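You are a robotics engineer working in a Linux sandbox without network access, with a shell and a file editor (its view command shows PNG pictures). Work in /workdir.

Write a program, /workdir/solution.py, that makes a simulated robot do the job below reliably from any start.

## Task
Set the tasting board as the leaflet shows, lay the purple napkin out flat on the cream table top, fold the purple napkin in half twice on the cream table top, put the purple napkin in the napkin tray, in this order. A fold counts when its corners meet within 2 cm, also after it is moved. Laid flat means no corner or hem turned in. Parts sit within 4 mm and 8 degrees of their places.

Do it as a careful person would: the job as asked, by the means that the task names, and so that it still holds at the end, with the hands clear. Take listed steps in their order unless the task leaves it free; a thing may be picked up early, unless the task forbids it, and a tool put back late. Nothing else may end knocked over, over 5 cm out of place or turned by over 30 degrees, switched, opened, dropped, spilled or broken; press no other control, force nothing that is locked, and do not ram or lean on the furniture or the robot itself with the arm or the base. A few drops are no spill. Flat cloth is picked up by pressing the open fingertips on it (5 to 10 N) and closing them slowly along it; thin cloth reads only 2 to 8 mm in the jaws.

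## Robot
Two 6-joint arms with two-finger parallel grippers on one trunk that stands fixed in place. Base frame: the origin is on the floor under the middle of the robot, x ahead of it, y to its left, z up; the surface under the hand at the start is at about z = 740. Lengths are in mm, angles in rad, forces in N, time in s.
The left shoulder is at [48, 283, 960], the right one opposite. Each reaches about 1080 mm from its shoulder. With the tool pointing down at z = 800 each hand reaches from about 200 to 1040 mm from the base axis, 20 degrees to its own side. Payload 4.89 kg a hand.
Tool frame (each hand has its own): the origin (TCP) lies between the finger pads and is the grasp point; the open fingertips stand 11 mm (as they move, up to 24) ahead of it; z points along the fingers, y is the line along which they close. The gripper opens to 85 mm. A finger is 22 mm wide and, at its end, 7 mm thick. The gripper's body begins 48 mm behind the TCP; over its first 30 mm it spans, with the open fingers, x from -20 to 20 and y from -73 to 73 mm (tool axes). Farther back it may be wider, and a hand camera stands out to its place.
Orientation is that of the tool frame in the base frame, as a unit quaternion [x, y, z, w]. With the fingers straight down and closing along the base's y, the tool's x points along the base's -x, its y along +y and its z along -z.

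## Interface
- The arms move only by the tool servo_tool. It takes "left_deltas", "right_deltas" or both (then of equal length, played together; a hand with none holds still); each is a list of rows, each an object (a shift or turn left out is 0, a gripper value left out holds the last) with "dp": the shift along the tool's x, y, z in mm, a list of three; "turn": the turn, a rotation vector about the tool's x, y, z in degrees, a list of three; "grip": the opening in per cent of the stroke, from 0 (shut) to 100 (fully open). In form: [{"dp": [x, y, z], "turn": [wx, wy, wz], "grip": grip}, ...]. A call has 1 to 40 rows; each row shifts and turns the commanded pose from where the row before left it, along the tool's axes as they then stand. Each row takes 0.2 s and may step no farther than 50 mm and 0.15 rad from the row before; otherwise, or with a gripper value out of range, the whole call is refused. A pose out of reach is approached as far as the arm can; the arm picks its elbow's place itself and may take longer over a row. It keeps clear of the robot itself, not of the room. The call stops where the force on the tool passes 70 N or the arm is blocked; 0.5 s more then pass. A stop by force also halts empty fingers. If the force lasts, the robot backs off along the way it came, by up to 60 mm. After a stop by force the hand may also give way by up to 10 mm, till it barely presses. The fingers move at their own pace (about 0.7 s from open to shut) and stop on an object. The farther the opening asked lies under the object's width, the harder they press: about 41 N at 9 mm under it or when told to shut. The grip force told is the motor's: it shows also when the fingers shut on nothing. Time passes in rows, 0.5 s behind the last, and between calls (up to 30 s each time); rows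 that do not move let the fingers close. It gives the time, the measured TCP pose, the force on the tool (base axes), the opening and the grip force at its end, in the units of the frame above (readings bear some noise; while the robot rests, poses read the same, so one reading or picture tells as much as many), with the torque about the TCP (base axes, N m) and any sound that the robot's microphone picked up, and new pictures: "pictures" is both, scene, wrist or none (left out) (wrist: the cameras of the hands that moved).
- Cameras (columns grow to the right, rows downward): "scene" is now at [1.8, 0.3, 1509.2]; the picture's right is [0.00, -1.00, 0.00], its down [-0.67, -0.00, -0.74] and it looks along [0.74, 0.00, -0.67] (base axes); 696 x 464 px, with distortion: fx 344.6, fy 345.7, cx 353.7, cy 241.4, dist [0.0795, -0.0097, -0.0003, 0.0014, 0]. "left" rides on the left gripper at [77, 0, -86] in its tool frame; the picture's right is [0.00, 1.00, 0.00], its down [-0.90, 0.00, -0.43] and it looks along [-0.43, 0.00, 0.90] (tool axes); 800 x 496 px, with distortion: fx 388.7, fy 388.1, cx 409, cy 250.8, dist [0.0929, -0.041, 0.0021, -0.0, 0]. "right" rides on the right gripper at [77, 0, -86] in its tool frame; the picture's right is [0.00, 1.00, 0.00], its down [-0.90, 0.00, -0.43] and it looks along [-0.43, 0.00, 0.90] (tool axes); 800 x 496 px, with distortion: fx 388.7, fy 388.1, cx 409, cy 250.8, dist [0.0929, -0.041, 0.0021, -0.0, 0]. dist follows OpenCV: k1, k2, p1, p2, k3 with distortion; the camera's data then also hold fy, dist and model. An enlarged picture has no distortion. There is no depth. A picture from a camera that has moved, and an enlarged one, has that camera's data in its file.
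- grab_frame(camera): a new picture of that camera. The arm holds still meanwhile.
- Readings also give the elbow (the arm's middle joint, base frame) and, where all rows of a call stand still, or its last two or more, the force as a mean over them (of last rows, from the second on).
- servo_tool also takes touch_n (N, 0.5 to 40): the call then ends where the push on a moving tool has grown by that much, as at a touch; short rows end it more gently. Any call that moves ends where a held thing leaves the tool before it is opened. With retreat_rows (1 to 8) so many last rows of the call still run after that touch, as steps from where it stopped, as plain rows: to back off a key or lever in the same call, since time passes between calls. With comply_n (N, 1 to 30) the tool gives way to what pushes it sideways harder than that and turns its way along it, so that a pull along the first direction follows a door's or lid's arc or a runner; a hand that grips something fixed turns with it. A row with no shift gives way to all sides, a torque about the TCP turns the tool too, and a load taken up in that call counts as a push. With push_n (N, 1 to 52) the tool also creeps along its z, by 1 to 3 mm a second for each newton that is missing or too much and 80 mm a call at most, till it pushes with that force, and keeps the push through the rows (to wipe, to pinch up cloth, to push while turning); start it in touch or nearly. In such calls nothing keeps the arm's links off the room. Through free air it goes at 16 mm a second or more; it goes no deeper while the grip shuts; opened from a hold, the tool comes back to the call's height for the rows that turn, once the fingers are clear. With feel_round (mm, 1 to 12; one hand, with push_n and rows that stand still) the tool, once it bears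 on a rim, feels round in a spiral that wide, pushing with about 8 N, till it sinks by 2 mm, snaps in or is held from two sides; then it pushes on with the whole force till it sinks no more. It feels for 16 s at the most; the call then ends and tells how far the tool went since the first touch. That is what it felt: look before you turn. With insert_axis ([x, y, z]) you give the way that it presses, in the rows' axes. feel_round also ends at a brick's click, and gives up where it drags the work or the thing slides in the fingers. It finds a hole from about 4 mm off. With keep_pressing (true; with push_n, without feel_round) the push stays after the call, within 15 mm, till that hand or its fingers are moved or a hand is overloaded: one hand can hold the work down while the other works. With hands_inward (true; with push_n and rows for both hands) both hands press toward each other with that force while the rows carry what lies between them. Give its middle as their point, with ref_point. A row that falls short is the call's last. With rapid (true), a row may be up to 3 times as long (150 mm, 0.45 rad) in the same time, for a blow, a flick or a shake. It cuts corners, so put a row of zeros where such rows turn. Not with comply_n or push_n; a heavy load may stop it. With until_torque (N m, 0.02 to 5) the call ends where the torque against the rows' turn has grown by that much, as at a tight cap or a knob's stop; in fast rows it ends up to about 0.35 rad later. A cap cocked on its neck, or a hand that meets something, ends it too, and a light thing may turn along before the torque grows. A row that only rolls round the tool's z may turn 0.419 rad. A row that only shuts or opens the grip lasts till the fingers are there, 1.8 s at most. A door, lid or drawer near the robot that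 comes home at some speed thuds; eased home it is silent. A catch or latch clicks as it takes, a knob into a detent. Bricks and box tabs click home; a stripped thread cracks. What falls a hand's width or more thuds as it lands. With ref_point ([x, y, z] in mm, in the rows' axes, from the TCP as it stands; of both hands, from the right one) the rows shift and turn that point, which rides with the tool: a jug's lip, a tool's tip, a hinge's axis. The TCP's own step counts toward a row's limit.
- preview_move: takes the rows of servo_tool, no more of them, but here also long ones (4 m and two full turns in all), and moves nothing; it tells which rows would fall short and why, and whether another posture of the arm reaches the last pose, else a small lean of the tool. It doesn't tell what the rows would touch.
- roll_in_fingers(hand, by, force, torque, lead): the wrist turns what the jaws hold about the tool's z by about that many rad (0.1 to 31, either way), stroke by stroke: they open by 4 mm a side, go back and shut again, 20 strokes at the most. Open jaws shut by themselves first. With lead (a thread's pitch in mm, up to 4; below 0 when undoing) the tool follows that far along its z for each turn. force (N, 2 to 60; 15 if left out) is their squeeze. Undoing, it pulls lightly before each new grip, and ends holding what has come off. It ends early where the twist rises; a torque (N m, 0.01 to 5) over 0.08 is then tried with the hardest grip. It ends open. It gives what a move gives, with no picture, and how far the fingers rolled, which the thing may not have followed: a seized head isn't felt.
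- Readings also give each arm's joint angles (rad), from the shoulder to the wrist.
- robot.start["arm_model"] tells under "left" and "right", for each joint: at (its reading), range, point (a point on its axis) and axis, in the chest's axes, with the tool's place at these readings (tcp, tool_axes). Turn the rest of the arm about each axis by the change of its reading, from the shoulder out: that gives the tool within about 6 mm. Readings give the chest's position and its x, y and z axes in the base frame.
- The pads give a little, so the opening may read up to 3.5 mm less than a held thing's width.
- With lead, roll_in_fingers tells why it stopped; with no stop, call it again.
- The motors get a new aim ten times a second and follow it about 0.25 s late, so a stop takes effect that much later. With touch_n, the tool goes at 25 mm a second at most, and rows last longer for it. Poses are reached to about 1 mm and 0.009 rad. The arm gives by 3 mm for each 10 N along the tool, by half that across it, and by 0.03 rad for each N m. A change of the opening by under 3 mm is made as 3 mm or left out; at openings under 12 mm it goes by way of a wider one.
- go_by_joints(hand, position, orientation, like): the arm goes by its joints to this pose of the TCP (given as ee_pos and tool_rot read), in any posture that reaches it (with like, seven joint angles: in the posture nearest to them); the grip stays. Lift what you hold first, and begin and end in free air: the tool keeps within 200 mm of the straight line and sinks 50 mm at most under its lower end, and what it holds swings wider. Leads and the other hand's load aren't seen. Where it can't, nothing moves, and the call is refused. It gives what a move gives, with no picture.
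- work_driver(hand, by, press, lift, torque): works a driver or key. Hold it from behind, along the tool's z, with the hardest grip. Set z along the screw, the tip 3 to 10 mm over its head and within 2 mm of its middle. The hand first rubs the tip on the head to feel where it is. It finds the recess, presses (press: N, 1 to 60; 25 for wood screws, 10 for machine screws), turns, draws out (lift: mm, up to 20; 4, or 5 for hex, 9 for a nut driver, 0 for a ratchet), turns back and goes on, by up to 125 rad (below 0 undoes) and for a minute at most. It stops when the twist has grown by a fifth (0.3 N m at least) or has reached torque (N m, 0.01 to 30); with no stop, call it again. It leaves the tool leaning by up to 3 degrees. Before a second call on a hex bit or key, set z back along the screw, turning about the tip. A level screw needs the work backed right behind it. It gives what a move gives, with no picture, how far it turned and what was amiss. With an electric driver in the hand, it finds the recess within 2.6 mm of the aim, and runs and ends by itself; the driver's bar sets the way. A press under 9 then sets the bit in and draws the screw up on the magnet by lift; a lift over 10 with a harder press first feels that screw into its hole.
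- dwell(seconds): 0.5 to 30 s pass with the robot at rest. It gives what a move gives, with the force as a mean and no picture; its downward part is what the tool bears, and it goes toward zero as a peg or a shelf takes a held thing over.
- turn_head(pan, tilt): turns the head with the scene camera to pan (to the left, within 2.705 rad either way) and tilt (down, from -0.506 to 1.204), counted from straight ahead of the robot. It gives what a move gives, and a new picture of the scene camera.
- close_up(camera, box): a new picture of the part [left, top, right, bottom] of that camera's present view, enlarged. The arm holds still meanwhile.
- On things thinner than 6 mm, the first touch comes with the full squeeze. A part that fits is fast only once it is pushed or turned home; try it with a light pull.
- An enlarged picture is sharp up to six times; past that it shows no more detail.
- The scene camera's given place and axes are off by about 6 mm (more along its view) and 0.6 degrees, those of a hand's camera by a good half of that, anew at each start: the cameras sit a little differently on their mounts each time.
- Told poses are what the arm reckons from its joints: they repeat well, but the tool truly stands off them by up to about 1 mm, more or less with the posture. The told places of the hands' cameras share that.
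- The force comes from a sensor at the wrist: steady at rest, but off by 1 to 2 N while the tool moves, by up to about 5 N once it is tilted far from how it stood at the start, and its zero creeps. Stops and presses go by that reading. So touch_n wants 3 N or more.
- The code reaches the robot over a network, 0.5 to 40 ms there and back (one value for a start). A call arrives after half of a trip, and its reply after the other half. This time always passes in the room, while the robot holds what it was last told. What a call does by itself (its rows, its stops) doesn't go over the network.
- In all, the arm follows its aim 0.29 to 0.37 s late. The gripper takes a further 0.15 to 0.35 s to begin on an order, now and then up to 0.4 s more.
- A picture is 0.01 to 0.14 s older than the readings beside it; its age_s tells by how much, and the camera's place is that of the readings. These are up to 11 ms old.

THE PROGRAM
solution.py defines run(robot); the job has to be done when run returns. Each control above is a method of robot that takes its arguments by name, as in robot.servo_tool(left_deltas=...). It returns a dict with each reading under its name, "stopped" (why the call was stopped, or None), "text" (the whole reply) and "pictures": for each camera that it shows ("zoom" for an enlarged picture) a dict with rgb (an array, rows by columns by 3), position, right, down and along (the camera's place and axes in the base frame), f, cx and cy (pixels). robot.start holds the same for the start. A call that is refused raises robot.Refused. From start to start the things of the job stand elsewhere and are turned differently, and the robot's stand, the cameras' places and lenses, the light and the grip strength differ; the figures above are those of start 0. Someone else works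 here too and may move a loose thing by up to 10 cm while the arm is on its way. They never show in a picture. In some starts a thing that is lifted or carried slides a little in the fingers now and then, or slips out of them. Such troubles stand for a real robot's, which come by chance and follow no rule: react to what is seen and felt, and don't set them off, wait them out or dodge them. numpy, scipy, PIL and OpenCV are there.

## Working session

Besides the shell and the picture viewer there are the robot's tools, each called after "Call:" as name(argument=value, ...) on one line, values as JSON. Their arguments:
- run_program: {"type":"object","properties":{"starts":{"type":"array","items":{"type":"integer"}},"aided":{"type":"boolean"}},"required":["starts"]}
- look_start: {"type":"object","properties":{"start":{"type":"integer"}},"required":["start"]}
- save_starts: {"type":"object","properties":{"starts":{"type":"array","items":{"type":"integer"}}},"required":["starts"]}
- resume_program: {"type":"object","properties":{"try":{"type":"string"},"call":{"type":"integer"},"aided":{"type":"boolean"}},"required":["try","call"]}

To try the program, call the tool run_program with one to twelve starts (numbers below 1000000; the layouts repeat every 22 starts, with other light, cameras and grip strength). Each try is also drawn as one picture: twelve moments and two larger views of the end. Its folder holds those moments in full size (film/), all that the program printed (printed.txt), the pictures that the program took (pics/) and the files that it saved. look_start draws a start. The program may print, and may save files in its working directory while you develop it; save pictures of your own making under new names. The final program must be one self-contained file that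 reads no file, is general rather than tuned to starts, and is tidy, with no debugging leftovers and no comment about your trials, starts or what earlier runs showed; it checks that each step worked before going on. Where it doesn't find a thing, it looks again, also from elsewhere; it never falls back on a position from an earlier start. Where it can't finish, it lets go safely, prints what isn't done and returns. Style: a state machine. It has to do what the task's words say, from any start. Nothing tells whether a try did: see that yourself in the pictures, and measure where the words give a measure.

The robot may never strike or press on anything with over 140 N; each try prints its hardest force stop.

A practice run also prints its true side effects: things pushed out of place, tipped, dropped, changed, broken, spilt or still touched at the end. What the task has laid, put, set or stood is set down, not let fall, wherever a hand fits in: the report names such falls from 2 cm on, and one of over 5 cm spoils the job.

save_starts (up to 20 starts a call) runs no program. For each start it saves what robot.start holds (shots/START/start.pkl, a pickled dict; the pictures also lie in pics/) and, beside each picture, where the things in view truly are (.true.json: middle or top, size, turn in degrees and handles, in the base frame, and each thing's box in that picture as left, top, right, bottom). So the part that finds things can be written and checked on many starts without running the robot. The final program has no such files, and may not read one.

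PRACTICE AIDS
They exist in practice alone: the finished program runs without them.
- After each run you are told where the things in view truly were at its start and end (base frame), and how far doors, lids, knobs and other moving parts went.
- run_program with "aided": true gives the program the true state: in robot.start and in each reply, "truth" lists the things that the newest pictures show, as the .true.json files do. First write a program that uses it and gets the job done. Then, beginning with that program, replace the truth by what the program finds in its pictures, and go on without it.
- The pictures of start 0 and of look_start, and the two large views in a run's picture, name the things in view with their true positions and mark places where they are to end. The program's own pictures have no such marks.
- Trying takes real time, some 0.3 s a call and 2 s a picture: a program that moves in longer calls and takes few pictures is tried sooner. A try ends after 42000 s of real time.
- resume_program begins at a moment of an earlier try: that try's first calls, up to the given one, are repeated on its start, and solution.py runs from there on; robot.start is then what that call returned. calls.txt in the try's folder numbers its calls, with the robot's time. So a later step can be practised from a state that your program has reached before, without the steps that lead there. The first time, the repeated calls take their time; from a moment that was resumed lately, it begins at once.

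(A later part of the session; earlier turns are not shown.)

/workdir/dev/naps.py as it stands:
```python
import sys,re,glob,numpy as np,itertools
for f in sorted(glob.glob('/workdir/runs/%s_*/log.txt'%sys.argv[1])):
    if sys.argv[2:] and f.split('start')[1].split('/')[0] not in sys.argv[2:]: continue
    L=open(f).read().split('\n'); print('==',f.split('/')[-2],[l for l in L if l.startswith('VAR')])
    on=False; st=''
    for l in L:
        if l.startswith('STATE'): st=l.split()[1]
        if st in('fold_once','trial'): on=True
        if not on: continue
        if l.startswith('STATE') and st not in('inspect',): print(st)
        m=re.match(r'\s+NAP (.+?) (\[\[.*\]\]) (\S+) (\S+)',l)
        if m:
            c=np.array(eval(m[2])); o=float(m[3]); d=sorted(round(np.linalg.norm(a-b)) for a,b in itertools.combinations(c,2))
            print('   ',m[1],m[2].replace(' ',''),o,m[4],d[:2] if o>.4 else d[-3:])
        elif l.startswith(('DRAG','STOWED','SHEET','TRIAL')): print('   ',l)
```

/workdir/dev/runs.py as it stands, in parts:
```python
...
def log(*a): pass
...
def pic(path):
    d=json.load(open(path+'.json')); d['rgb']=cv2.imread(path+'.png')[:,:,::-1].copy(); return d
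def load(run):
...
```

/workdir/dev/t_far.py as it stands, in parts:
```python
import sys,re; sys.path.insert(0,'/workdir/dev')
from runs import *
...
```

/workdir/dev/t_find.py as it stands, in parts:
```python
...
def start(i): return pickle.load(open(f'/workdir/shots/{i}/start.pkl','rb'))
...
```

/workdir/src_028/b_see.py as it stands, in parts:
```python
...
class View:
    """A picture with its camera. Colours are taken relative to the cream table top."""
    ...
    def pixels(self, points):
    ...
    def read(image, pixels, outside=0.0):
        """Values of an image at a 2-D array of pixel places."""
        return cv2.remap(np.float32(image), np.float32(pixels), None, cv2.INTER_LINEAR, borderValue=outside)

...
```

```bash
cd /workdir; python3 dev/naps.py 029 300 | cut -c1-150 | head -90
```

```text
== 029_start300 []
fold_once
    look [[849,141,741],[843,-148,741],[553,-153,731],[555,138,734]] 0.99 745.0 [289, 290]
    scooped [[849,141,741],[837,-151,741],[549,-146,752],[554,138,750]] 0.97 756.0 [284, 288]
    over [[851,140,741],[837,-150,741],[836,-141,768],[835,140,763]] 0.49 768.0 [27, 28]
    DRAG [ 2.2 -6.7] far [846.5 843.9] depth [13.7 11.6]
    look [[851,140,741],[838,-150,741],[859,-139,746],[848,139,750]] 0.5 755.0 [10, 24]
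    SHEET [143.3 138. ] [287.7 294.7] 8.2 10.06 [1.5 2.3 0.4 8.2] area 0.49
turn_strip
    look [[593,1,741],[886,-22,741],[877,1,745],[594,-2,749]] 0.5 755.0 [9, 25]
    SHEET [291.4 295.1] [134.4 140.7] 8.17 10.37 [8.2 1.4 1.2 0.5] area 0.5
fold_again
    look [[550,-1,731],[841,-14,741],[832,9,745],[547,-4,743]] 0.5 755.0 [13, 25]
    scooped [[549,-2,752],[841,-14,741],[831,9,744],[548,-4,754]] 0.5 755.0 [3, 25]
    over [[824,-5,770],[846,-14,741],[837,9,741],[824,-8,769]] 0.25 770.0 [35, 36, 37]
    DRAG [8.5 2.3] far [840.4 843.3] depth [16.5 17.1]
    over [[831,-3,771],[854,-15,741],[845,9,741],[831,-6,770]] 0.26 772.0 [36, 38, 40]
    DRAG [5.7 3.2] far [848.9 845.5] depth [16.5 17.1]
    look [[858,-2,745],[857,-16,741],[849,9,741],[858,-4,741]] 0.26 761.0 [15, 16, 26]
    SHEET [147.9 147.3] [159.5 153.9] 15.5 11.16 [15.5  4.7  4.9  1.2] area 0.26
spread
straighten_hem
    look [[719,-81,747],[706,-85,741],[730,-74,741],[722,-83,742]] 0.26 758.0 [15, 16, 26]
    SHEET [145.2 156.4] [141.1 144.8] 4.65 4.6 [2.5 3.  3.8 4.7] area 0.25
draw_back
    look [[752,-81,747],[739,-85,741],[762,-74,741],[755,-83,742]] 0.26 758.0 [15, 16, 25]
    SHEET [142.9 155.5] [140.2 143.7] 4.44 4.1 [2.6 1.7 4.  4.4] area 0.25
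draw_back
    look [[785,-83,747],[772,-87,741],[796,-76,741],[788,-85,742]] 0.26 759.0 [15, 16, 26]
    SHEET [142.6 155.9] [141.1 144.5] 4.94 4.52 [2.  3.1 3.8 4.9] area 0.25
turn_square
    look [[625,-42,748],[637,-37,741],[614,-47,741],[622,-39,742]] 0.26 759.0 [15, 15, 25]
    SHEET [159.8 146.7] [147.4 140.4] 6.48 4.52 [6.5 3.8 2.7 2.8] area 0.26
spread
straighten_hem
    look [[546,-37,743],[575,-16,740],[550,-22,733],[554,-21,739]] 0.26 757.0 [22, 27, 36]
    SHEET [159.8 142.7] [142.  138.3] 9.04 5.26 [1.2 9.  1.4 1.3] area 0.25
draw_back
    look [[581,-37,744],[610,-16,741],[583,-21,741],[588,-21,742]] 0.26 757.0 [23, 27, 36]
    SHEET [158.  143.8] [141.3 139.1] 7.7 5.34 [0.7 7.7 2.1 0.8] area 0.25
spread
straighten_hem
    look [[572,-37,741],[575,11,741],[559,-10,739],[557,-19,739]] 0.27 758.0 [30, 35, 48]
    SHEET [145.  143.2] [142.5 171.7] 10.98 4.1 [ 0.5  5.6 11.   2.7] area 0.26
draw_back
    look [[606,-37,741],[609,11,741],[592,-10,741],[590,-19,741]] 0.27 758.0 [30, 36, 48]
    SHEET [143.9 142.5] [143.  171.8] 11.53 3.96 [ 1.   5.5 11.5  2.7] area 0.26
spread
straighten_hem
    look [[630,-104,741],[571,26,741],[546,13,733],[562,-43,737]] 0.32 771.0 [91, 143, 144]
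    SHEET [67.5 97.3] [262.7 227.7] 27.06 62.63 [27.1  4.8  2.3 19.9] area 0.31
draw_back
    look [[672,-105,741],[611,23,741],[585,7,741],[603,-47,741]] 0.32 770.0 [90, 142, 142]
    SHEET [69.5 98. ] [266.6 235.1] 39.85 64.02 [39.8  5.5  2.6 16.5] area 0.3
spread
straighten_hem
    look [[709,-61,741],[563,35,739],[547,14,717],[596,-90,741]] 0.38 776.0 [129, 175, 180]
    SHEET [208.  171.8] [118.9 297.8] 53.52 42.03 [ 4.3 20.5 53.5  2.3] area 0.37
draw_back
    look [[751,-64,741],[607,34,741],[580,10,741],[632,-92,741]] 0.42 778.0 [36, 114]
    SHEET [233.5 127.5] [123.8 264.9] 18.12 37.79 [ 4.6 18.1  1.1  1.4] area 0.41
draw_back
    look [[795,-63,741],[650,33,741],[624,9,741],[675,-92,741]] 0.42 777.0 [35, 113]
    SHEET [231.1 127.7] [125.3 263.5] 17.7 37.84 [ 4.7 17.7  1.   1.7] area 0.41
spread
straighten_hem
    look [[725,-125,741],[604,16,740],[570,-4,741],[608,-157,741]] 0.45 765.0 [39, 121]
    SHEET [225.4 180.5] [130.4 278.4] 29.95 47.95 [ 1.8 30.   0.4  0.2] area 0.45
draw_back
    look [[762,-129,741],[647,14,741],[614,-5,741],[645,-155,741]] 0.45 766.0 [38, 120]
    SHEET [225.9 178.4] [131.8 269.3] 27.69 46.56 [ 3.4 27.7  0.9  0.5] area 0.44
spread
straighten_hem
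    look [[767,-109,741],[608,13,741],[578,-14,741],[674,-161,741]] 0.45 764.0 [40, 107]
    SHEET [230.4 179.8] [128.7 299. ] 31.78 41.15 [ 1.  31.8  0.6  0.2] area 0.45
spread
lay_out
    scooped [[717,-135,741],[584,6,741],[556,-22,735],[619,-171,741]] 0.45 760.0 [40, 104]
put_down
    look [[773,-93,741],[590,90,741],[617,40,741],[866,-57,753]] 0.4 775.0 [259, 267, 313]
    SHEET [347.7 286. ] [  8.4 192.1] 19.9 48.61 [ 1.5 19.9  1.7  1.5] area 0.4
spread
straighten_hem
    look [[749,-80,741],[590,131,741],[604,63,741],[845,-52,753]] 0.41 772.0 [69, 101]
    SHEET [344.9 290.5] [  9.2 194.4] 24.98 56.47 [ 0.5 25.   0.5  0.5] area 0.4
spread
straighten_hem
    look [[744,-75,741],[587,137,741],[597,48,741],[840,-50,753]] 0.41 771.0 [90, 100]
    SHEET [345.5 289. ] [  8.9 206.8] 21.14 46.7 [ 0.1 21.1  2.7  1. ] area 0.42
spread
```

```bash
cd /workdir; for s in 314 319 336 331 300 191 342; do echo == $s; awk '/STATE fold_once/{c=1} /NAP|^SHEET|^STATE (spread|lay_out|straighten|turn_sheet|draw_back|fold_once|put_down)/{print} c&&/NAP scooped/{exit}' runs/029_start$s/log.txt | grep -v "STATE spread" | tail -13 | sed 's/, /,/g' | cut -c1-130; done
```

```text
== 314
   NAP look [[869,40,741],[828,-71,741],[604,-148,741],[603,129,741]] 0.64 784.0
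SHEET [276.9 272.2] [134.7 280.5] 16.17 27.2 [10.8  7.   9.5 16.2] area 0.64
STATE straighten_hem
   NAP look [[868,41,741],[816,-100,741],[593,-165,741],[592,126,744]] 0.71 774.0
SHEET [279.8 274.3] [172.1 297.4] 26.03 34.77 [10.9  2.8  8.7 26. ] area 0.72
STATE lay_out
   NAP scooped [[833,117,741],[786,-127,741],[548,-164,753],[547,118,749]] 0.86 765.0
   NAP lay [[584,130,741],[592,-159,751],[856,-161,770],[857,103,773]] 0.92 773.0
   NAP look [[591,134,741],[594,-156,751],[879,-165,741],[884,117,743]] 0.97 754.0
SHEET [290.3 290.6] [286.9 291.3] 8.56 5.4 [2.2 0.8 8.6 4.7] area 1.0
STATE fold_once
   NAP look [[553,127,731],[557,-162,747],[846,-166,741],[844,117,744]] 0.98 754.0
   NAP scooped [[552,126,751],[566,-156,745],[846,-166,741],[844,117,744]] 0.98 754.0
== 319
   NAP look [[884,211,741],[600,194,748],[595,-87,741],[887,-83,741]] 0.98 748.0
SHEET [294.1 292. ] [296.2 293.5] 12.72 4.4 [ 1.9 12.7  3.9  3.5] area 1.02
STATE turn_sheet
   NAP look [[893,-81,741],[866,201,748],[584,197,741],[597,-92,741]] 1.0 748.0
SHEET [294.8 299.2] [293.3 289.3] 10.34 4.24 [10.3  3.7  1.3  3.9] area 1.02
STATE lay_out
   NAP scooped [[843,-83,741],[830,202,748],[547,208,750],[547,-80,753]] 0.99 753.0
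   NAP lay [[581,-84,741],[587,208,741],[855,208,768],[855,-80,768]] 0.96 768.0
   NAP look [[585,-86,741],[589,207,741],[879,211,741],[883,-80,742]] 1.0 748.0
SHEET [298.2 299.1] [291.9 293.8] 6.41 6.74 [5.5 6.4 0.8 3.1] area 1.03
STATE fold_once
   NAP look [[555,-85,732],[569,203,729],[850,209,741],[849,-83,742]] 1.0 745.0
   NAP scooped [[554,-84,750],[569,200,742],[850,209,741],[849,-83,742]] 1.0 750.0
== 336
   NAP look [[868,37,741],[824,-71,741],[605,-156,741],[604,122,741]] 0.63 783.0
SHEET [271.5 268.5] [152.2 286. ] 14.98 24.29 [13.  10.8  9.2 15. ] area 0.65
STATE straighten_hem
   NAP look [[866,37,741],[810,-95,741],[595,-166,741],[598,128,742]] 0.69 778.0
SHEET [277.  269.4] [183.8 301. ] 30.37 38.5 [16.2  6.7  8.9 30.4] area 0.71
STATE lay_out
   NAP scooped [[839,91,741],[784,-123,741],[549,-164,753],[552,121,752]] 0.81 768.0
   NAP lay [[583,127,741],[592,-162,751],[857,-162,769],[856,120,765]] 0.94 769.0
   NAP look [[583,127,741],[592,-162,751],[878,-170,742],[879,120,741]] 0.98 751.0
SHEET [298.9 291.6] [289.7 290.8] 8.37 8.73 [5.8 0.3 8.4 2.5] area 1.01
STATE fold_once
   NAP look [[556,125,733],[559,-165,747],[847,-172,742],[848,118,741]] 0.98 747.0
   NAP scooped [[556,125,750],[567,-157,745],[847,-172,742],[848,118,741]] 0.98 750.0
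== 331
STATE lay_out
   NAP scooped [[544,151,747],[560,-124,747],[836,-144,741],[838,143,741]] 0.97 751.0
   NAP lay [[855,147,768],[852,-124,752],[582,-146,742],[582,145,741]] 0.97 768.0
   NAP look [[878,150,741],[871,-131,741],[586,-149,742],[585,143,741]] 0.99 749.0
SHEET [292.2 295.8] [290.4 293.9] 10.07 4.98 [ 3.6  3.9  2.9 10.1] area 1.02
STATE lay_out
   NAP scooped [[843,152,741],[839,-135,741],[550,-142,753],[552,147,751]] 1.0 753.0
   NAP lay [[581,149,741],[590,-137,750],[855,-142,767],[855,145,765]] 0.98 767.0
   NAP look [[588,152,741],[595,-136,750],[881,-143,741],[882,146,741]] 1.0 750.0
SHEET [295.9 291.6] [291.4 293.5] 7.82 4.44 [6.3 2.3 7.8 4. ] area 1.02
STATE fold_once
   NAP look [[554,145,731],[558,-142,746],[847,-146,741],[845,142,741]] 0.98 747.0
   NAP scooped [[551,142,752],[566,-139,744],[848,-146,741],[844,143,741]] 0.98 752.0
== 300
STATE lay_out
   NAP scooped [[639,200,741],[786,21,741],[553,-144,751],[548,119,740]] 0.56 779.0
   NAP lay [[581,142,741],[603,-147,741],[855,-141,764],[840,124,771]] 0.88 771.0
   NAP look [[582,142,741],[604,-147,741],[888,-139,746],[875,131,760]] 0.96 760.0
SHEET [291.8 287.3] [274.9 287.5] 4.41 6.25 [3.8 0.8 4.4 2. ] area 0.99
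STATE lay_out
   NAP scooped [[550,141,753],[551,-144,752],[836,-157,746],[838,116,760]] 0.96 760.0
   NAP lay [[855,139,769],[855,-145,766],[585,-157,747],[581,133,741]] 0.96 769.0
   NAP look [[882,141,741],[877,-148,741],[587,-155,747],[586,136,741]] 0.99 747.0
SHEET [293.2 289.6] [291.1 289.4] 4.87 4.36 [3.3 3.2 1.3 4.9] area 1.01
STATE fold_once
   NAP look [[849,141,741],[843,-148,741],[553,-153,731],[555,138,734]] 0.99 745.0
   NAP scooped [[849,141,741],[837,-151,741],[549,-146,752],[554,138,750]] 0.97 756.0
== 191
STATE lay_out
   NAP scooped [[547,-142,740],[554,103,746],[823,130,741],[544,136,754]] 0.55 756.0
   NAP lay [[854,-144,757],[596,-160,741],[590,127,751],[857,135,770]] 0.93 774.0
   NAP look [[878,-146,755],[599,-161,741],[590,126,751],[880,137,745]] 0.98 755.0
SHEET [292.7 291.9] [288.3 292.4] 9.13 6.98 [0.8 5.6 2.3 9.1] area 1.0
STATE lay_out
   NAP scooped [[831,-144,756],[547,-139,754],[552,146,751],[842,144,745]] 0.98 756.0
   NAP lay [[586,-149,741],[857,-137,770],[856,144,765],[582,147,741]] 0.95 770.0
   NAP look [[591,-150,741],[885,-140,741],[878,147,741],[586,146,741]] 0.99 748.0
SHEET [293.4 294.2] [292.2 295.5] 6.14 2.89 [6.1 0.9 3.6 3.9] area 1.02
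STATE fold_once
   NAP look [[560,-147,727],[847,-142,741],[845,145,741],[552,145,736]] 0.98 747.0
   NAP scooped [[551,-145,748],[844,-145,741],[844,144,741],[554,146,751]] 0.98 751.0
== 342
   NAP look [[878,121,741],[864,-157,741],[583,-178,742],[584,116,741]] 1.0 748.0
SHEET [295.9 294.5] [287.8 292. ] 10.21 2.8 [ 1.7  2.8  2.7 10.2] area 1.02
STATE lay_out
   NAP scooped [[841,116,741],[817,-165,741],[549,-155,753],[551,117,751]] 0.98 753.0
   NAP lay [[581,119,741],[598,-166,749],[857,-154,768],[856,116,765]] 0.94 768.0
   NAP look [[583,119,741],[601,-167,749],[880,-167,748],[879,117,741]] 0.99 753.0
SHEET [298.5 293.9] [288.8 294.3] 12.02 3.68 [ 5.4  0.5 12.   3.3] area 1.03
STATE turn_sheet
   NAP look [[588,-173,741],[873,-161,749],[880,118,745],[594,122,741]] 0.99 752.0
SHEET [291.2 292.6] [291.  296.5] 8.78 2.94 [3.7 4.4 0.4 8.8] area 1.03
STATE fold_once
   NAP look [[555,-178,734],[838,-160,749],[839,119,745],[557,117,732]] 1.0 752.0
   NAP scooped [[554,-177,750],[838,-160,749],[839,119,745],[555,116,750]] 1.0 752.0
```

```bash
cd /workdir; cat > dev/tips.py <<'EOF'
import sys,re; sys.path.insert(0,'/workdir/dev')
from runs import *
# corner crops of the looks around the first fold
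tiles=[]
for run in sys.argv[1:]:
    L=open('/workdir/runs/%s/log.txt'%run).read(); R={(r['n'],r['cam']):r for r in load(run)}
    i=L.index('STATE fold_once')
    looks=[m for m in re.finditer(r' #(\d+) .*pictures.*\n\s+NAP look (\[\[.*\]\])',L)]
    k=max(j for j,m in enumerate(looks) if m.start()<i); row=[]
    for m in looks[k:k+3]:
        r=R[(int(m[1]),'left')]; v=View(pic(r['file'])); im=cv2.imread(r['file']+'.png'); c=np.array(eval(m[2]),float)
        if not row: idx=np.argsort(c[:,0])[:2]; j=idx[np.argmax(c[idx,2])]
        p=np.int32(v.pixels(c[j])); im=cv2.copyMakeBorder(im,50,50,50,50,0)
        t=cv2.resize(im[p[1]+10:p[1]+90,p[0]+10:p[0]+90],None,fx=4,fy=4,interpolation=cv2.INTER_CUBIC)
        cv2.putText(t,run[9:]+' '+str(np.int32(c[j])),(2,14),0,.5,(0,0,255)); row.append(t)
    tiles.append(np.vstack(row))
cv2.imwrite('/tmp/s1.png',np.hstack(tiles))
EOF
python3 dev/tips.py 029_start314 029_start336 029_start331 029_start319 029_start300 028_start319
```

```text
Traceback (most recent call last):
  File "/workdir/dev/tips.py", line 7, in <module>
    i=L.index('STATE fold_once')
ValueError: substring not found
```

View /tmp/s1.png

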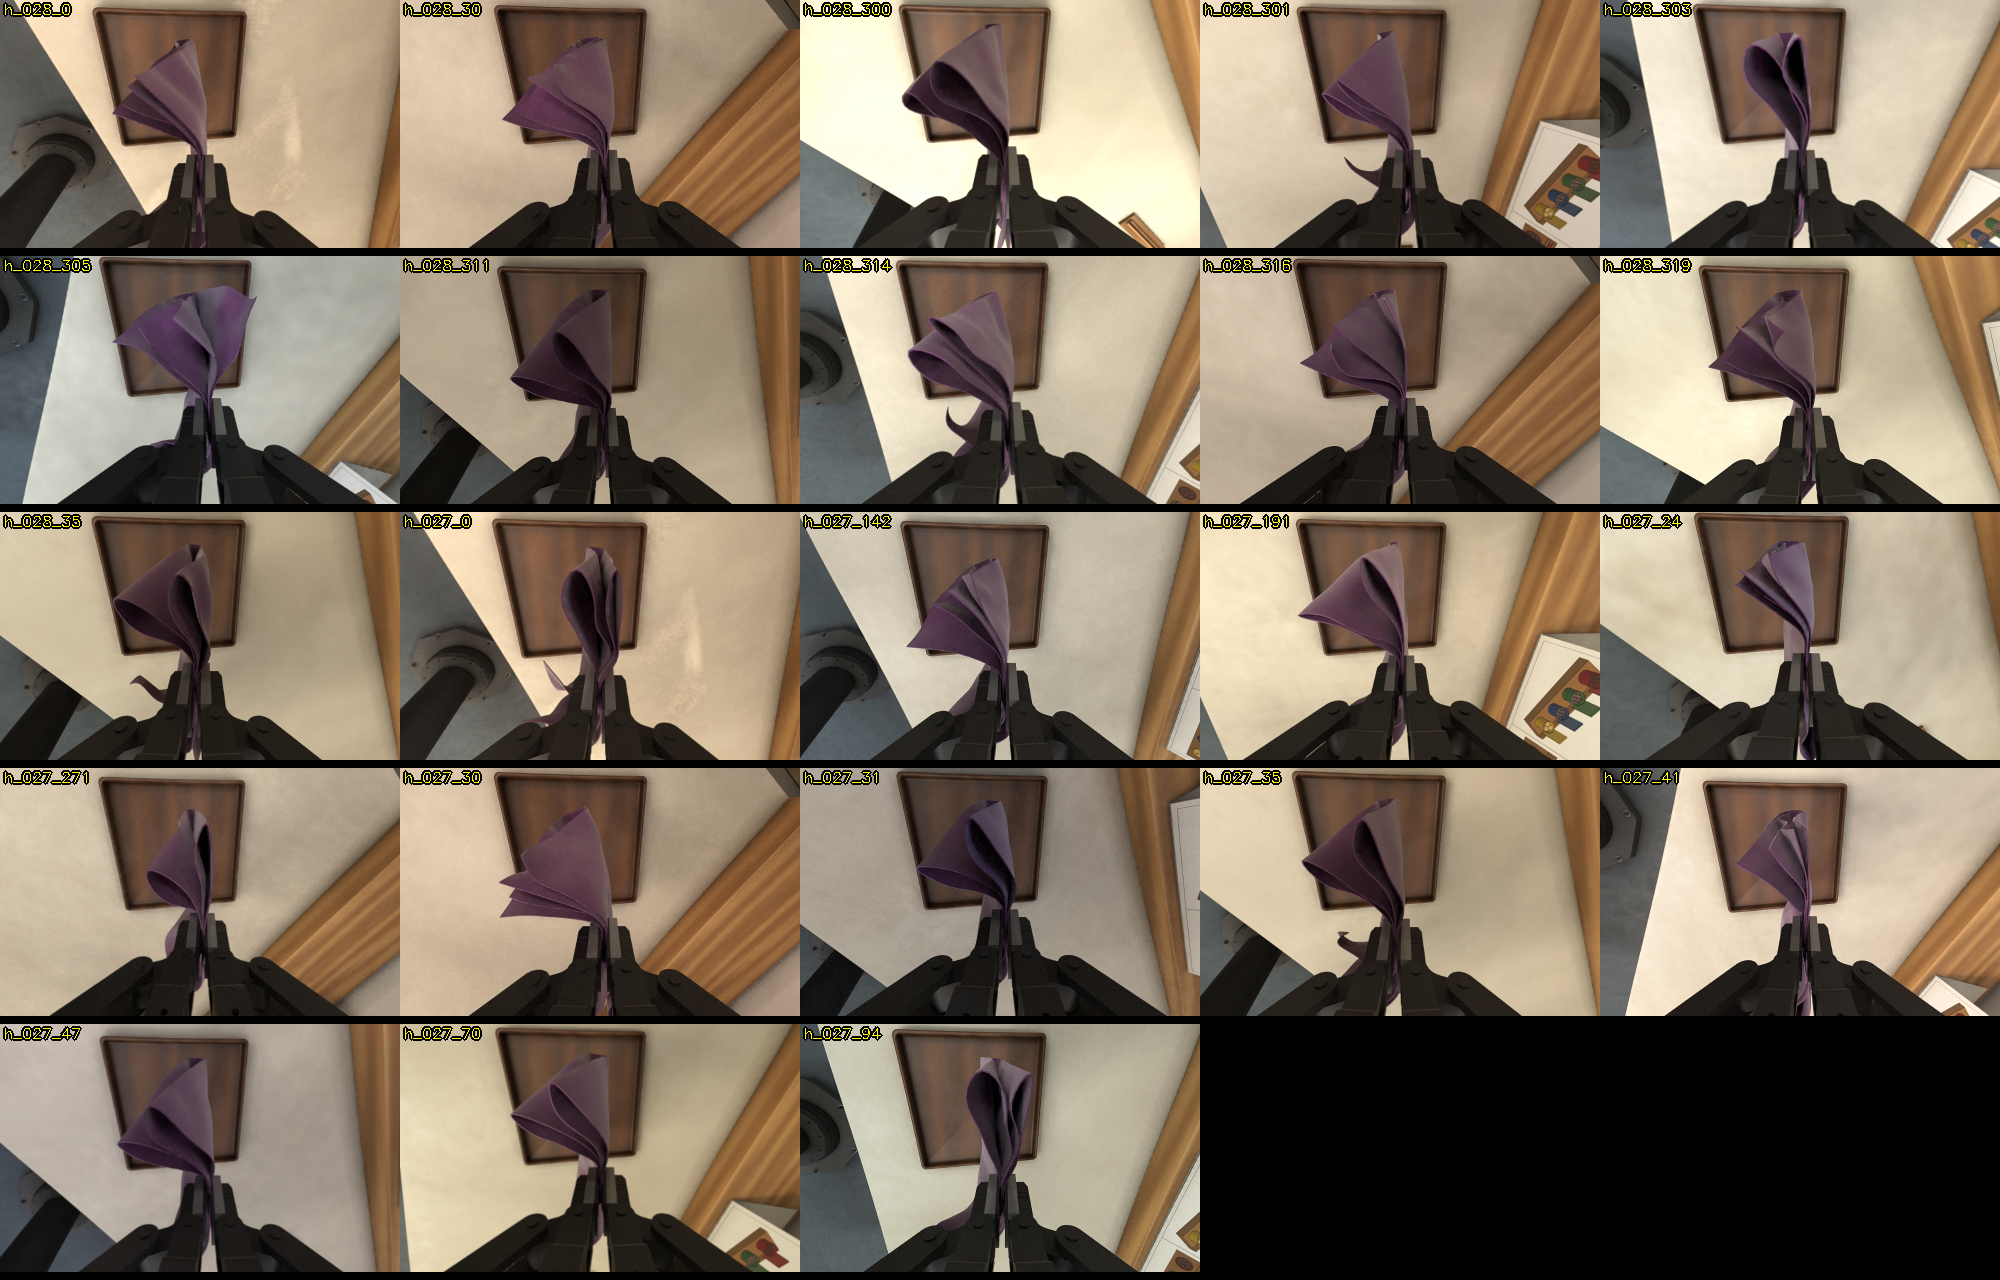

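```bash
cd /workdir; python3 dev/tips.py 029_start314 029_start336 029_start331 029_start319 029_start300 029_start191 && cp /tmp/s1.png /tmp/s2.png
```

```text
(no output)
```

View /tmp/s2.png

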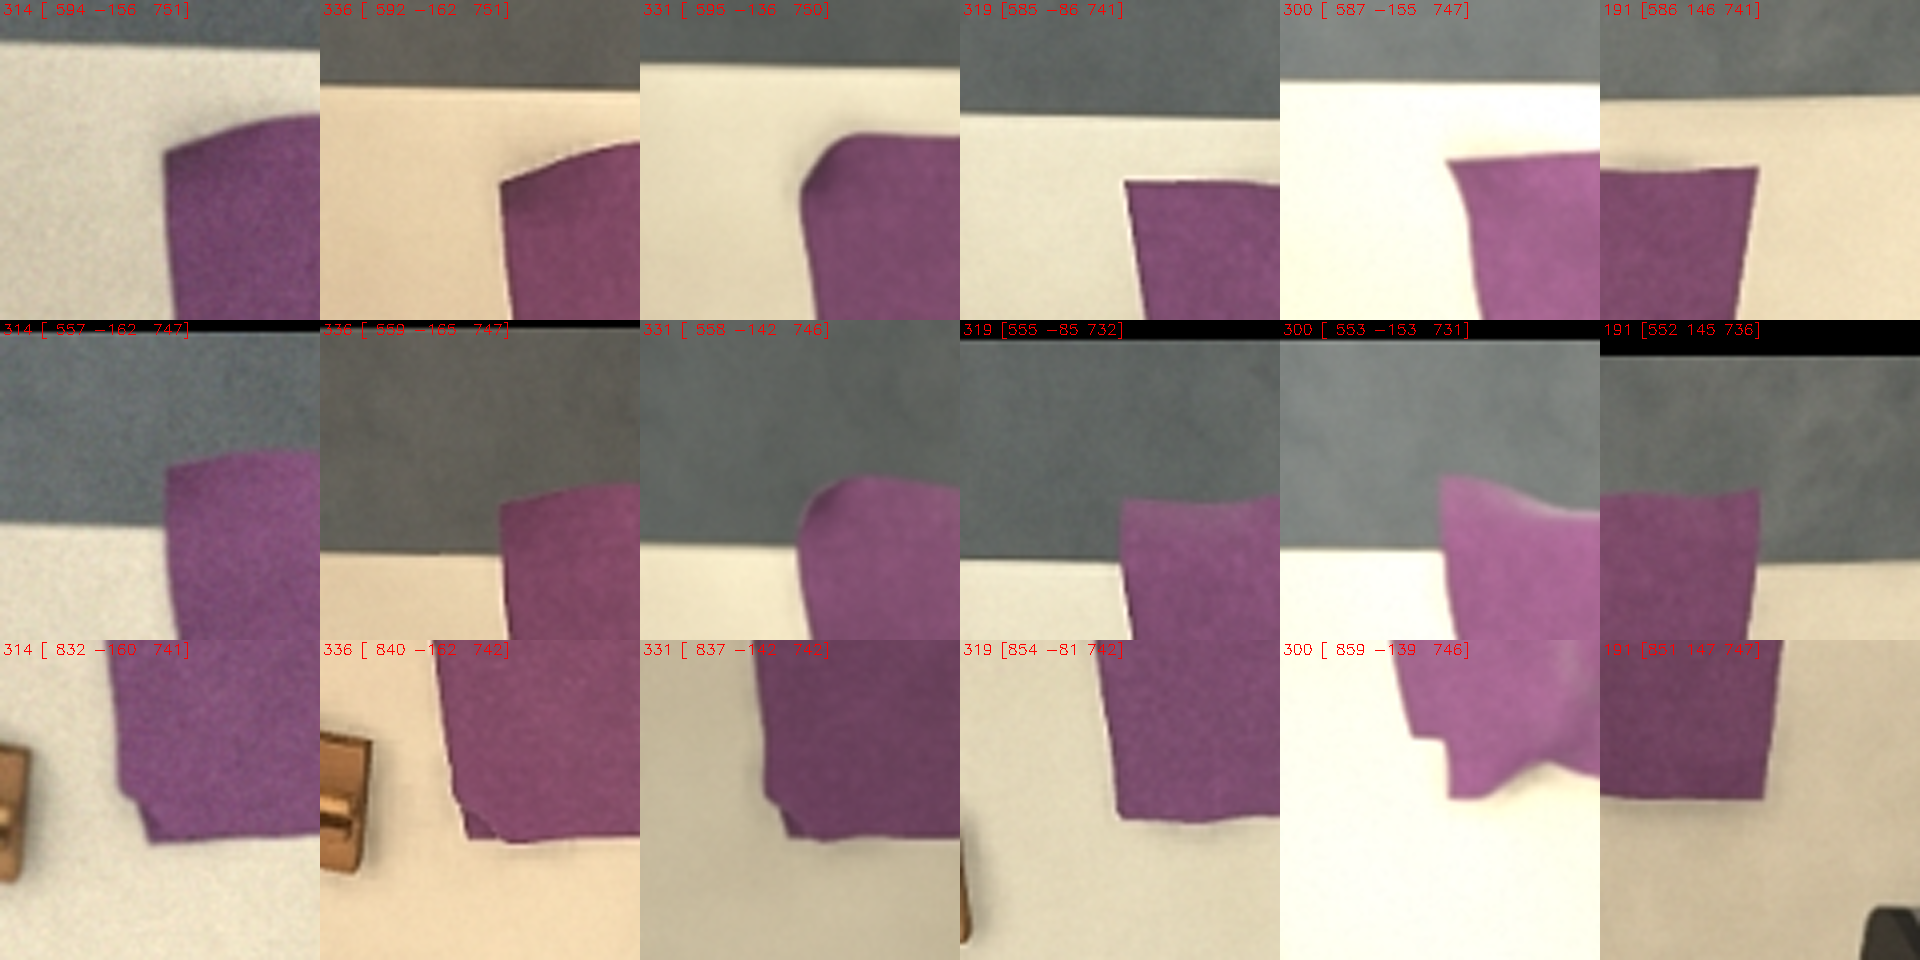

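```bash
cd /workdir; cat > dev/fold2.py <<'EOF'
import sys,re,glob,numpy as np,itertools
E=[]
for f in sorted(sum([glob.glob('/workdir/runs/%s_*/log.txt'%r) for r in sys.argv[1:]],[])):
    L=open(f).read().split('\n'); st=''; seq=[]; last=None; dr=[]; pend=None; sh=None
    for l in L:
        if l.startswith('STATE'):
            st=l.split()[1]
            if st=='fold_again': seq=[]; dr=[]
        if l.startswith('DRAG'): dr.append(l.split(' far')[0][5:])
        if l.startswith('SHEET') and pend: print(pend,'|',l[6:].split('area')[0],*dr); pend=None
        m=re.match(r'\s+NAP (.+?) (\[\[.*\]\]) (\S+) (\S+)',l)
        if m:
            c=np.array(eval(m[2])); seq.append((m[1],c)); tags=[t for t,_ in seq]
            if st=='inspect' and 'scooped' in tags and 'over' in tags and last=='fold_again':
                s=seq[tags.index('scooped')][1]; near=np.argsort(s[:,0])[:2]; far=np.argsort(-s[:,0])[:2]
                side=np.sign(c[:,1].mean()-0) 
                e=c[near].mean(0)-c[far].mean(0); E.append(e)
                pend='%s top-bottom %s max %d'%(f.split('/')[-2].ljust(12),e[:2],max(np.linalg.norm(a-b) for a,b in itertools.combinations(c,2))); seq=[]
        if l.startswith('STATE') and st!='inspect': last=st
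print(np.mean(E,0),np.median(E,0),np.std(E,0))
EOF
python3 dev/fold2.py 027 028 029 | cut -c1-175; python3 dev/fold1.py 027 | cut -c1-190
```

```text
027_start0   top-bottom [ 2.5 -4. ] max 17 | [145.9 143.5] [147.6 147.9] 1.71 1.98  [2.6 1.1]
027_start142 top-bottom [-1.   2.5] max 12 | [145.1 148.3] [147.5 148.7] 3.43 1.16  [4.6 6.1]
027_start191 top-bottom [1.5 3. ] max 21 | [145.2 141.8] [154.6 149.7] 6.37 2.33  [6.1 2.5]
027_start24  top-bottom [ 6.5 -3.5] max 14 | [147.4 141.2] [153.9 148.9] 7.22 1.43  [-3.6  2.1]
027_start271 top-bottom [5. 2.] max 13 | [143.  146.4] [145.3 148. ] 2.89 3.32  [4.6 2.8]
027_start30  top-bottom [2.5 2.5] max 14 | [145.3 137.1] [146.  147.7] 2.92 1.43  [1.8 4.1]
027_start31  top-bottom [6.  4.5] max 11 | [143.3 144.7] [146.8 147.6] 3.31 1.33  [5.3 0. ]
027_start35  top-bottom [12.  5.] max 22 | [140.8 144.3] [147.4 150.2] 2.4 2.19  [7.8 5.4] [2.5 3.1]
027_start41  top-bottom [-2.  0.] max 6 | [146.  144.9] [148. 152.] 3.76 1.66  [5. 4.]
027_start47  top-bottom [0. 0.] max 12 | [137.1 145.5] [147.  147.1] 3.7 1.11  [3.1 2.9]
027_start70  top-bottom [7. 7.] max 13 | [142.4 143. ] [148.1 146.8] 2.69 1.75  [7.4 2.4] [4.  1.8]
027_start94  top-bottom [5.5 5.5] max 8 | [142.2 146.1] [147.1 148.1] 2.56 1.27  [ 3.6 -0.2]
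028_start0   top-bottom [ 3.5 -2. ] max 5 | [145.7 142.6] [147.7 148.4] 2.32 1.52 [1.9 0.8 2.3 2. ]  [-1.   2.2]
028_start30  top-bottom [-4.5 -0.5] max 12 | [145.3 141.7] [148.7 149.5] 3.3 2.42 [0.5 2.9 2.  3.3]  [2.1 6.3]
028_start300 top-bottom [ 3.5 -1. ] max 17 | [142.4 151.4] [152.6 149.4] 8.51 7.14 [8.5 3.2 2.2 0.8]  [4.3 1.1]
028_start301 top-bottom [ 4.5 -2.5] max 11 | [140.1 143.7] [146.9 148.1] 3.1 2.43 [2.  0.6 3.1 2.2]  [1.7 1.7]
028_start303 top-bottom [6. 2.] max 10 | [140.8 145.7] [149.2 148.9] 2.0 1.54 [2.  1.7 0.9 0.8]  [2.4 0.7]
028_start305 top-bottom [1. 2.] max 8 | [145.6 148.9] [148.5 151.4] 7.71 2.23 [2.4 3.  1.6 7.7]  [3.1 8.8] [4.1 8.1] [4.6 7.2]
028_start311 top-bottom [2.  1.5] max 7 | [137.2 146.1] [146.4 147.8] 2.92 1.45 [2.9 1.6 2.6 0.7]  [3.8 1.9]
028_start314 top-bottom [ 1. -7.] max 13 | [142.4 147.3] [148.2 145.7] 4.65 1.48 [3.5 2.5 2.  4.7]  [2.6 7.7] [1.2 1.7]
028_start316 top-bottom [3.5 0. ] max 7 | [145.3 146.1] [147.2 147.1] 2.59 1.35 [0.2 1.  2.1 2.6]  [-0.1  2.7]
028_start319 top-bottom [-3.   3.5] max 18 | [144.5 144.9] [148.8 151.1] 2.0 1.74 [2.  1.6 1.2 1.2]  [1.  2.2]
028_start35  top-bottom [2.  2.5] max 6 | [148.3 144.9] [146.  149.5] 3.24 2.69 [3.2 1.3 1.5 3.2]  [4.4 1.7]
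029_start191 top-bottom [ 4.5 -3.5] max 13 | [146.9 148.7] [151.8 147.6] 5.98 3.63 [6.  2.9 1.3 2.4]  [1.9 1.6]
029_start300 top-bottom [5.  0.5] max 26 | [147.9 147.3] [159.5 153.9] 15.5 11.16 [15.5  4.7  4.9  1.2]  [8.5 2.3] [5.7 3.2]
029_start301 top-bottom [7. 0.] max 10 | [140.3 144.6] [148.4 147.6] 1.77 1.52 [1.8 1.6 0.8 0.7]  [3.1 0.5]
029_start305 top-bottom [1. 2.] max 9 | [146.3 148. ] [146.9 150.3] 5.03 2.56 [0.3 3.9 1.5 5. ]  [2.6 6.5]
029_start314 top-bottom [14.  7.] max 25 | [140.  143.1] [144.1 148. ] 2.77 2.51 [1.2 2.8 1.1 2. ]  [2.7 0.6]
029_start319 top-bottom [ 12.  -12.5] max 27 | [143.8 145.3] [149.2 149. ] 3.49 2.18 [1.6 0.3 2.6 3.5]  [-0.6  1.9]
029_start331 top-bottom [2.5 2. ] max 16 | [145.9 145.8] [146.6 148.7] 3.53 2.12 [3.5 2.4 2.  1.8]  [1.2 1. ]
029_start334 top-bottom [1. 4.] max 8 | [140.4 144. ] [145.2 149.7] 5.37 2.3 [1.  5.4 0.8 1.7]  [5.6 3.8]
029_start336 top-bottom [11.   8.5] max 25 | [143.2 144.1] [146.3 149.5] 4.31 1.43 [1.3 4.3 1.1 1.5]  [0.1 0.6]
029_start337 top-bottom [4.5 1.5] max 7 | [143.2 144. ] [147.5 148.3] 3.9 2.39 [3.9 1.7 1.6 2.3]  [2.9 2.8]
029_start339 top-bottom [3.5 5.5] max 11 | [142.6 143.7] [147.5 146.9] 2.45 1.39 [1.4 2.4 0.6 2.4]  [ 4.4 -1.2]
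029_start342 top-bottom [10.5  0. ] max 14 | [146.9 146.1] [146.9 150.5] 5.5 2.55 [5.5 1.5 2.  1.9]  [0.7 0. ]
[4.04285714 1.08571429 3.84285714] [3.5 2.  3. ] [4.18393429 4.04525421 2.9755466 ]
027_start0   z [-14  -8] x [ -4 -17] scoop near dy [-5  2] far dx [1 0] | hem 290 283 290 | L [-12  -9  10] R [ 4 -3  0] [18  5] 5.78 3.61 a [ 4.1 -3.1]
027_start142 z [-6 -6] x [-21 -16] scoop near dy [0 0] far dx [0 0] | hem 291 291 294 | L [-4 -6  6] R [ 1 -4  1] [9 4] 5.52 5.24 a [5.  0.8]
027_start191 z [-10 -13] x [-17 -19] scoop near dy [-13   4] far dx [-5 -8] | hem 291 274 289 | L [ 3 -7  6] R [21  4  3] [10 22] 4.08 5.52 a [0.7 0. ]
027_start24  z [-9 -6] x [-16 -17] scoop near dy [-1 -1] far dx [-1  0] | hem 291 291 294 | L [ 2 -8  0] R [ 0 -4  0] [8 4] 4.74 3.21 a [3.  4.7]
027_start271 z [ -4 -11] x [-23 -17] scoop near dy [1 1] far dx [0 0] | hem 291 291 292 | L [ 3 -7  2] R [ 7 -4  1] [8 8] 4.13 6.64 a [10.   3.7] [6.5 1.4]
027_start30  z [-12 -16] x [-17 -17] scoop near dy [-12   3] far dx [-3 -3] | hem 290 275 289 | L [ -2 -13  11] R [5 1 7] [17  9] 6.05 3.67 a [4.2 0.5]
027_start31  z [-13 -10] x [-17 -14] scoop near dy [-2  1] far dx [0 0] | hem 291 288 288 | L [ 4 -1  0] R [-5  1  1] [4 5] 4.34 6.41 a [4.  6.6]
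027_start35  z [-11  -7] x [-19 -18] scoop near dy [-2  0] far dx [0 0] | hem 290 288 283 | L [ 1 -6  1] R [ 15 -10   0] [ 6 18] 10.92 3.31  [5.3 3.6]
027_start41  z [-8 -8] x [-16 -19] scoop near dy [0 2] far dx [0 0] | hem 294 292 289 | L [-7  1  1] R [ 2 -3  1] [7 4] 4.87 3.67 a [5. 2.]
027_start47  z [-10 -11] x [-16 -11] scoop near dy [-1  1] far dx [0 0] | hem 292 290 281 | L [0 9 0] R [-5  5  4] [9 8] 5.36 3.63 a [2.4 0.4]
027_start70  z [-14  -4] x [-22 -18] scoop near dy [-2  1] far dx [0 0] | hem 287 284 291 | L [2 1 0] R [-2  5  1] [2 5] 4.9 6.36 ar [4.1 6.3]
027_start94  z [-5 -8] x [-21 -18] scoop near dy [-1  1] far dx [0 0] | hem 289 287 290 | L [-2 -2  1] R [2 1 0] [3 2] 5.85 4.01 a [3.7 2.9]
```

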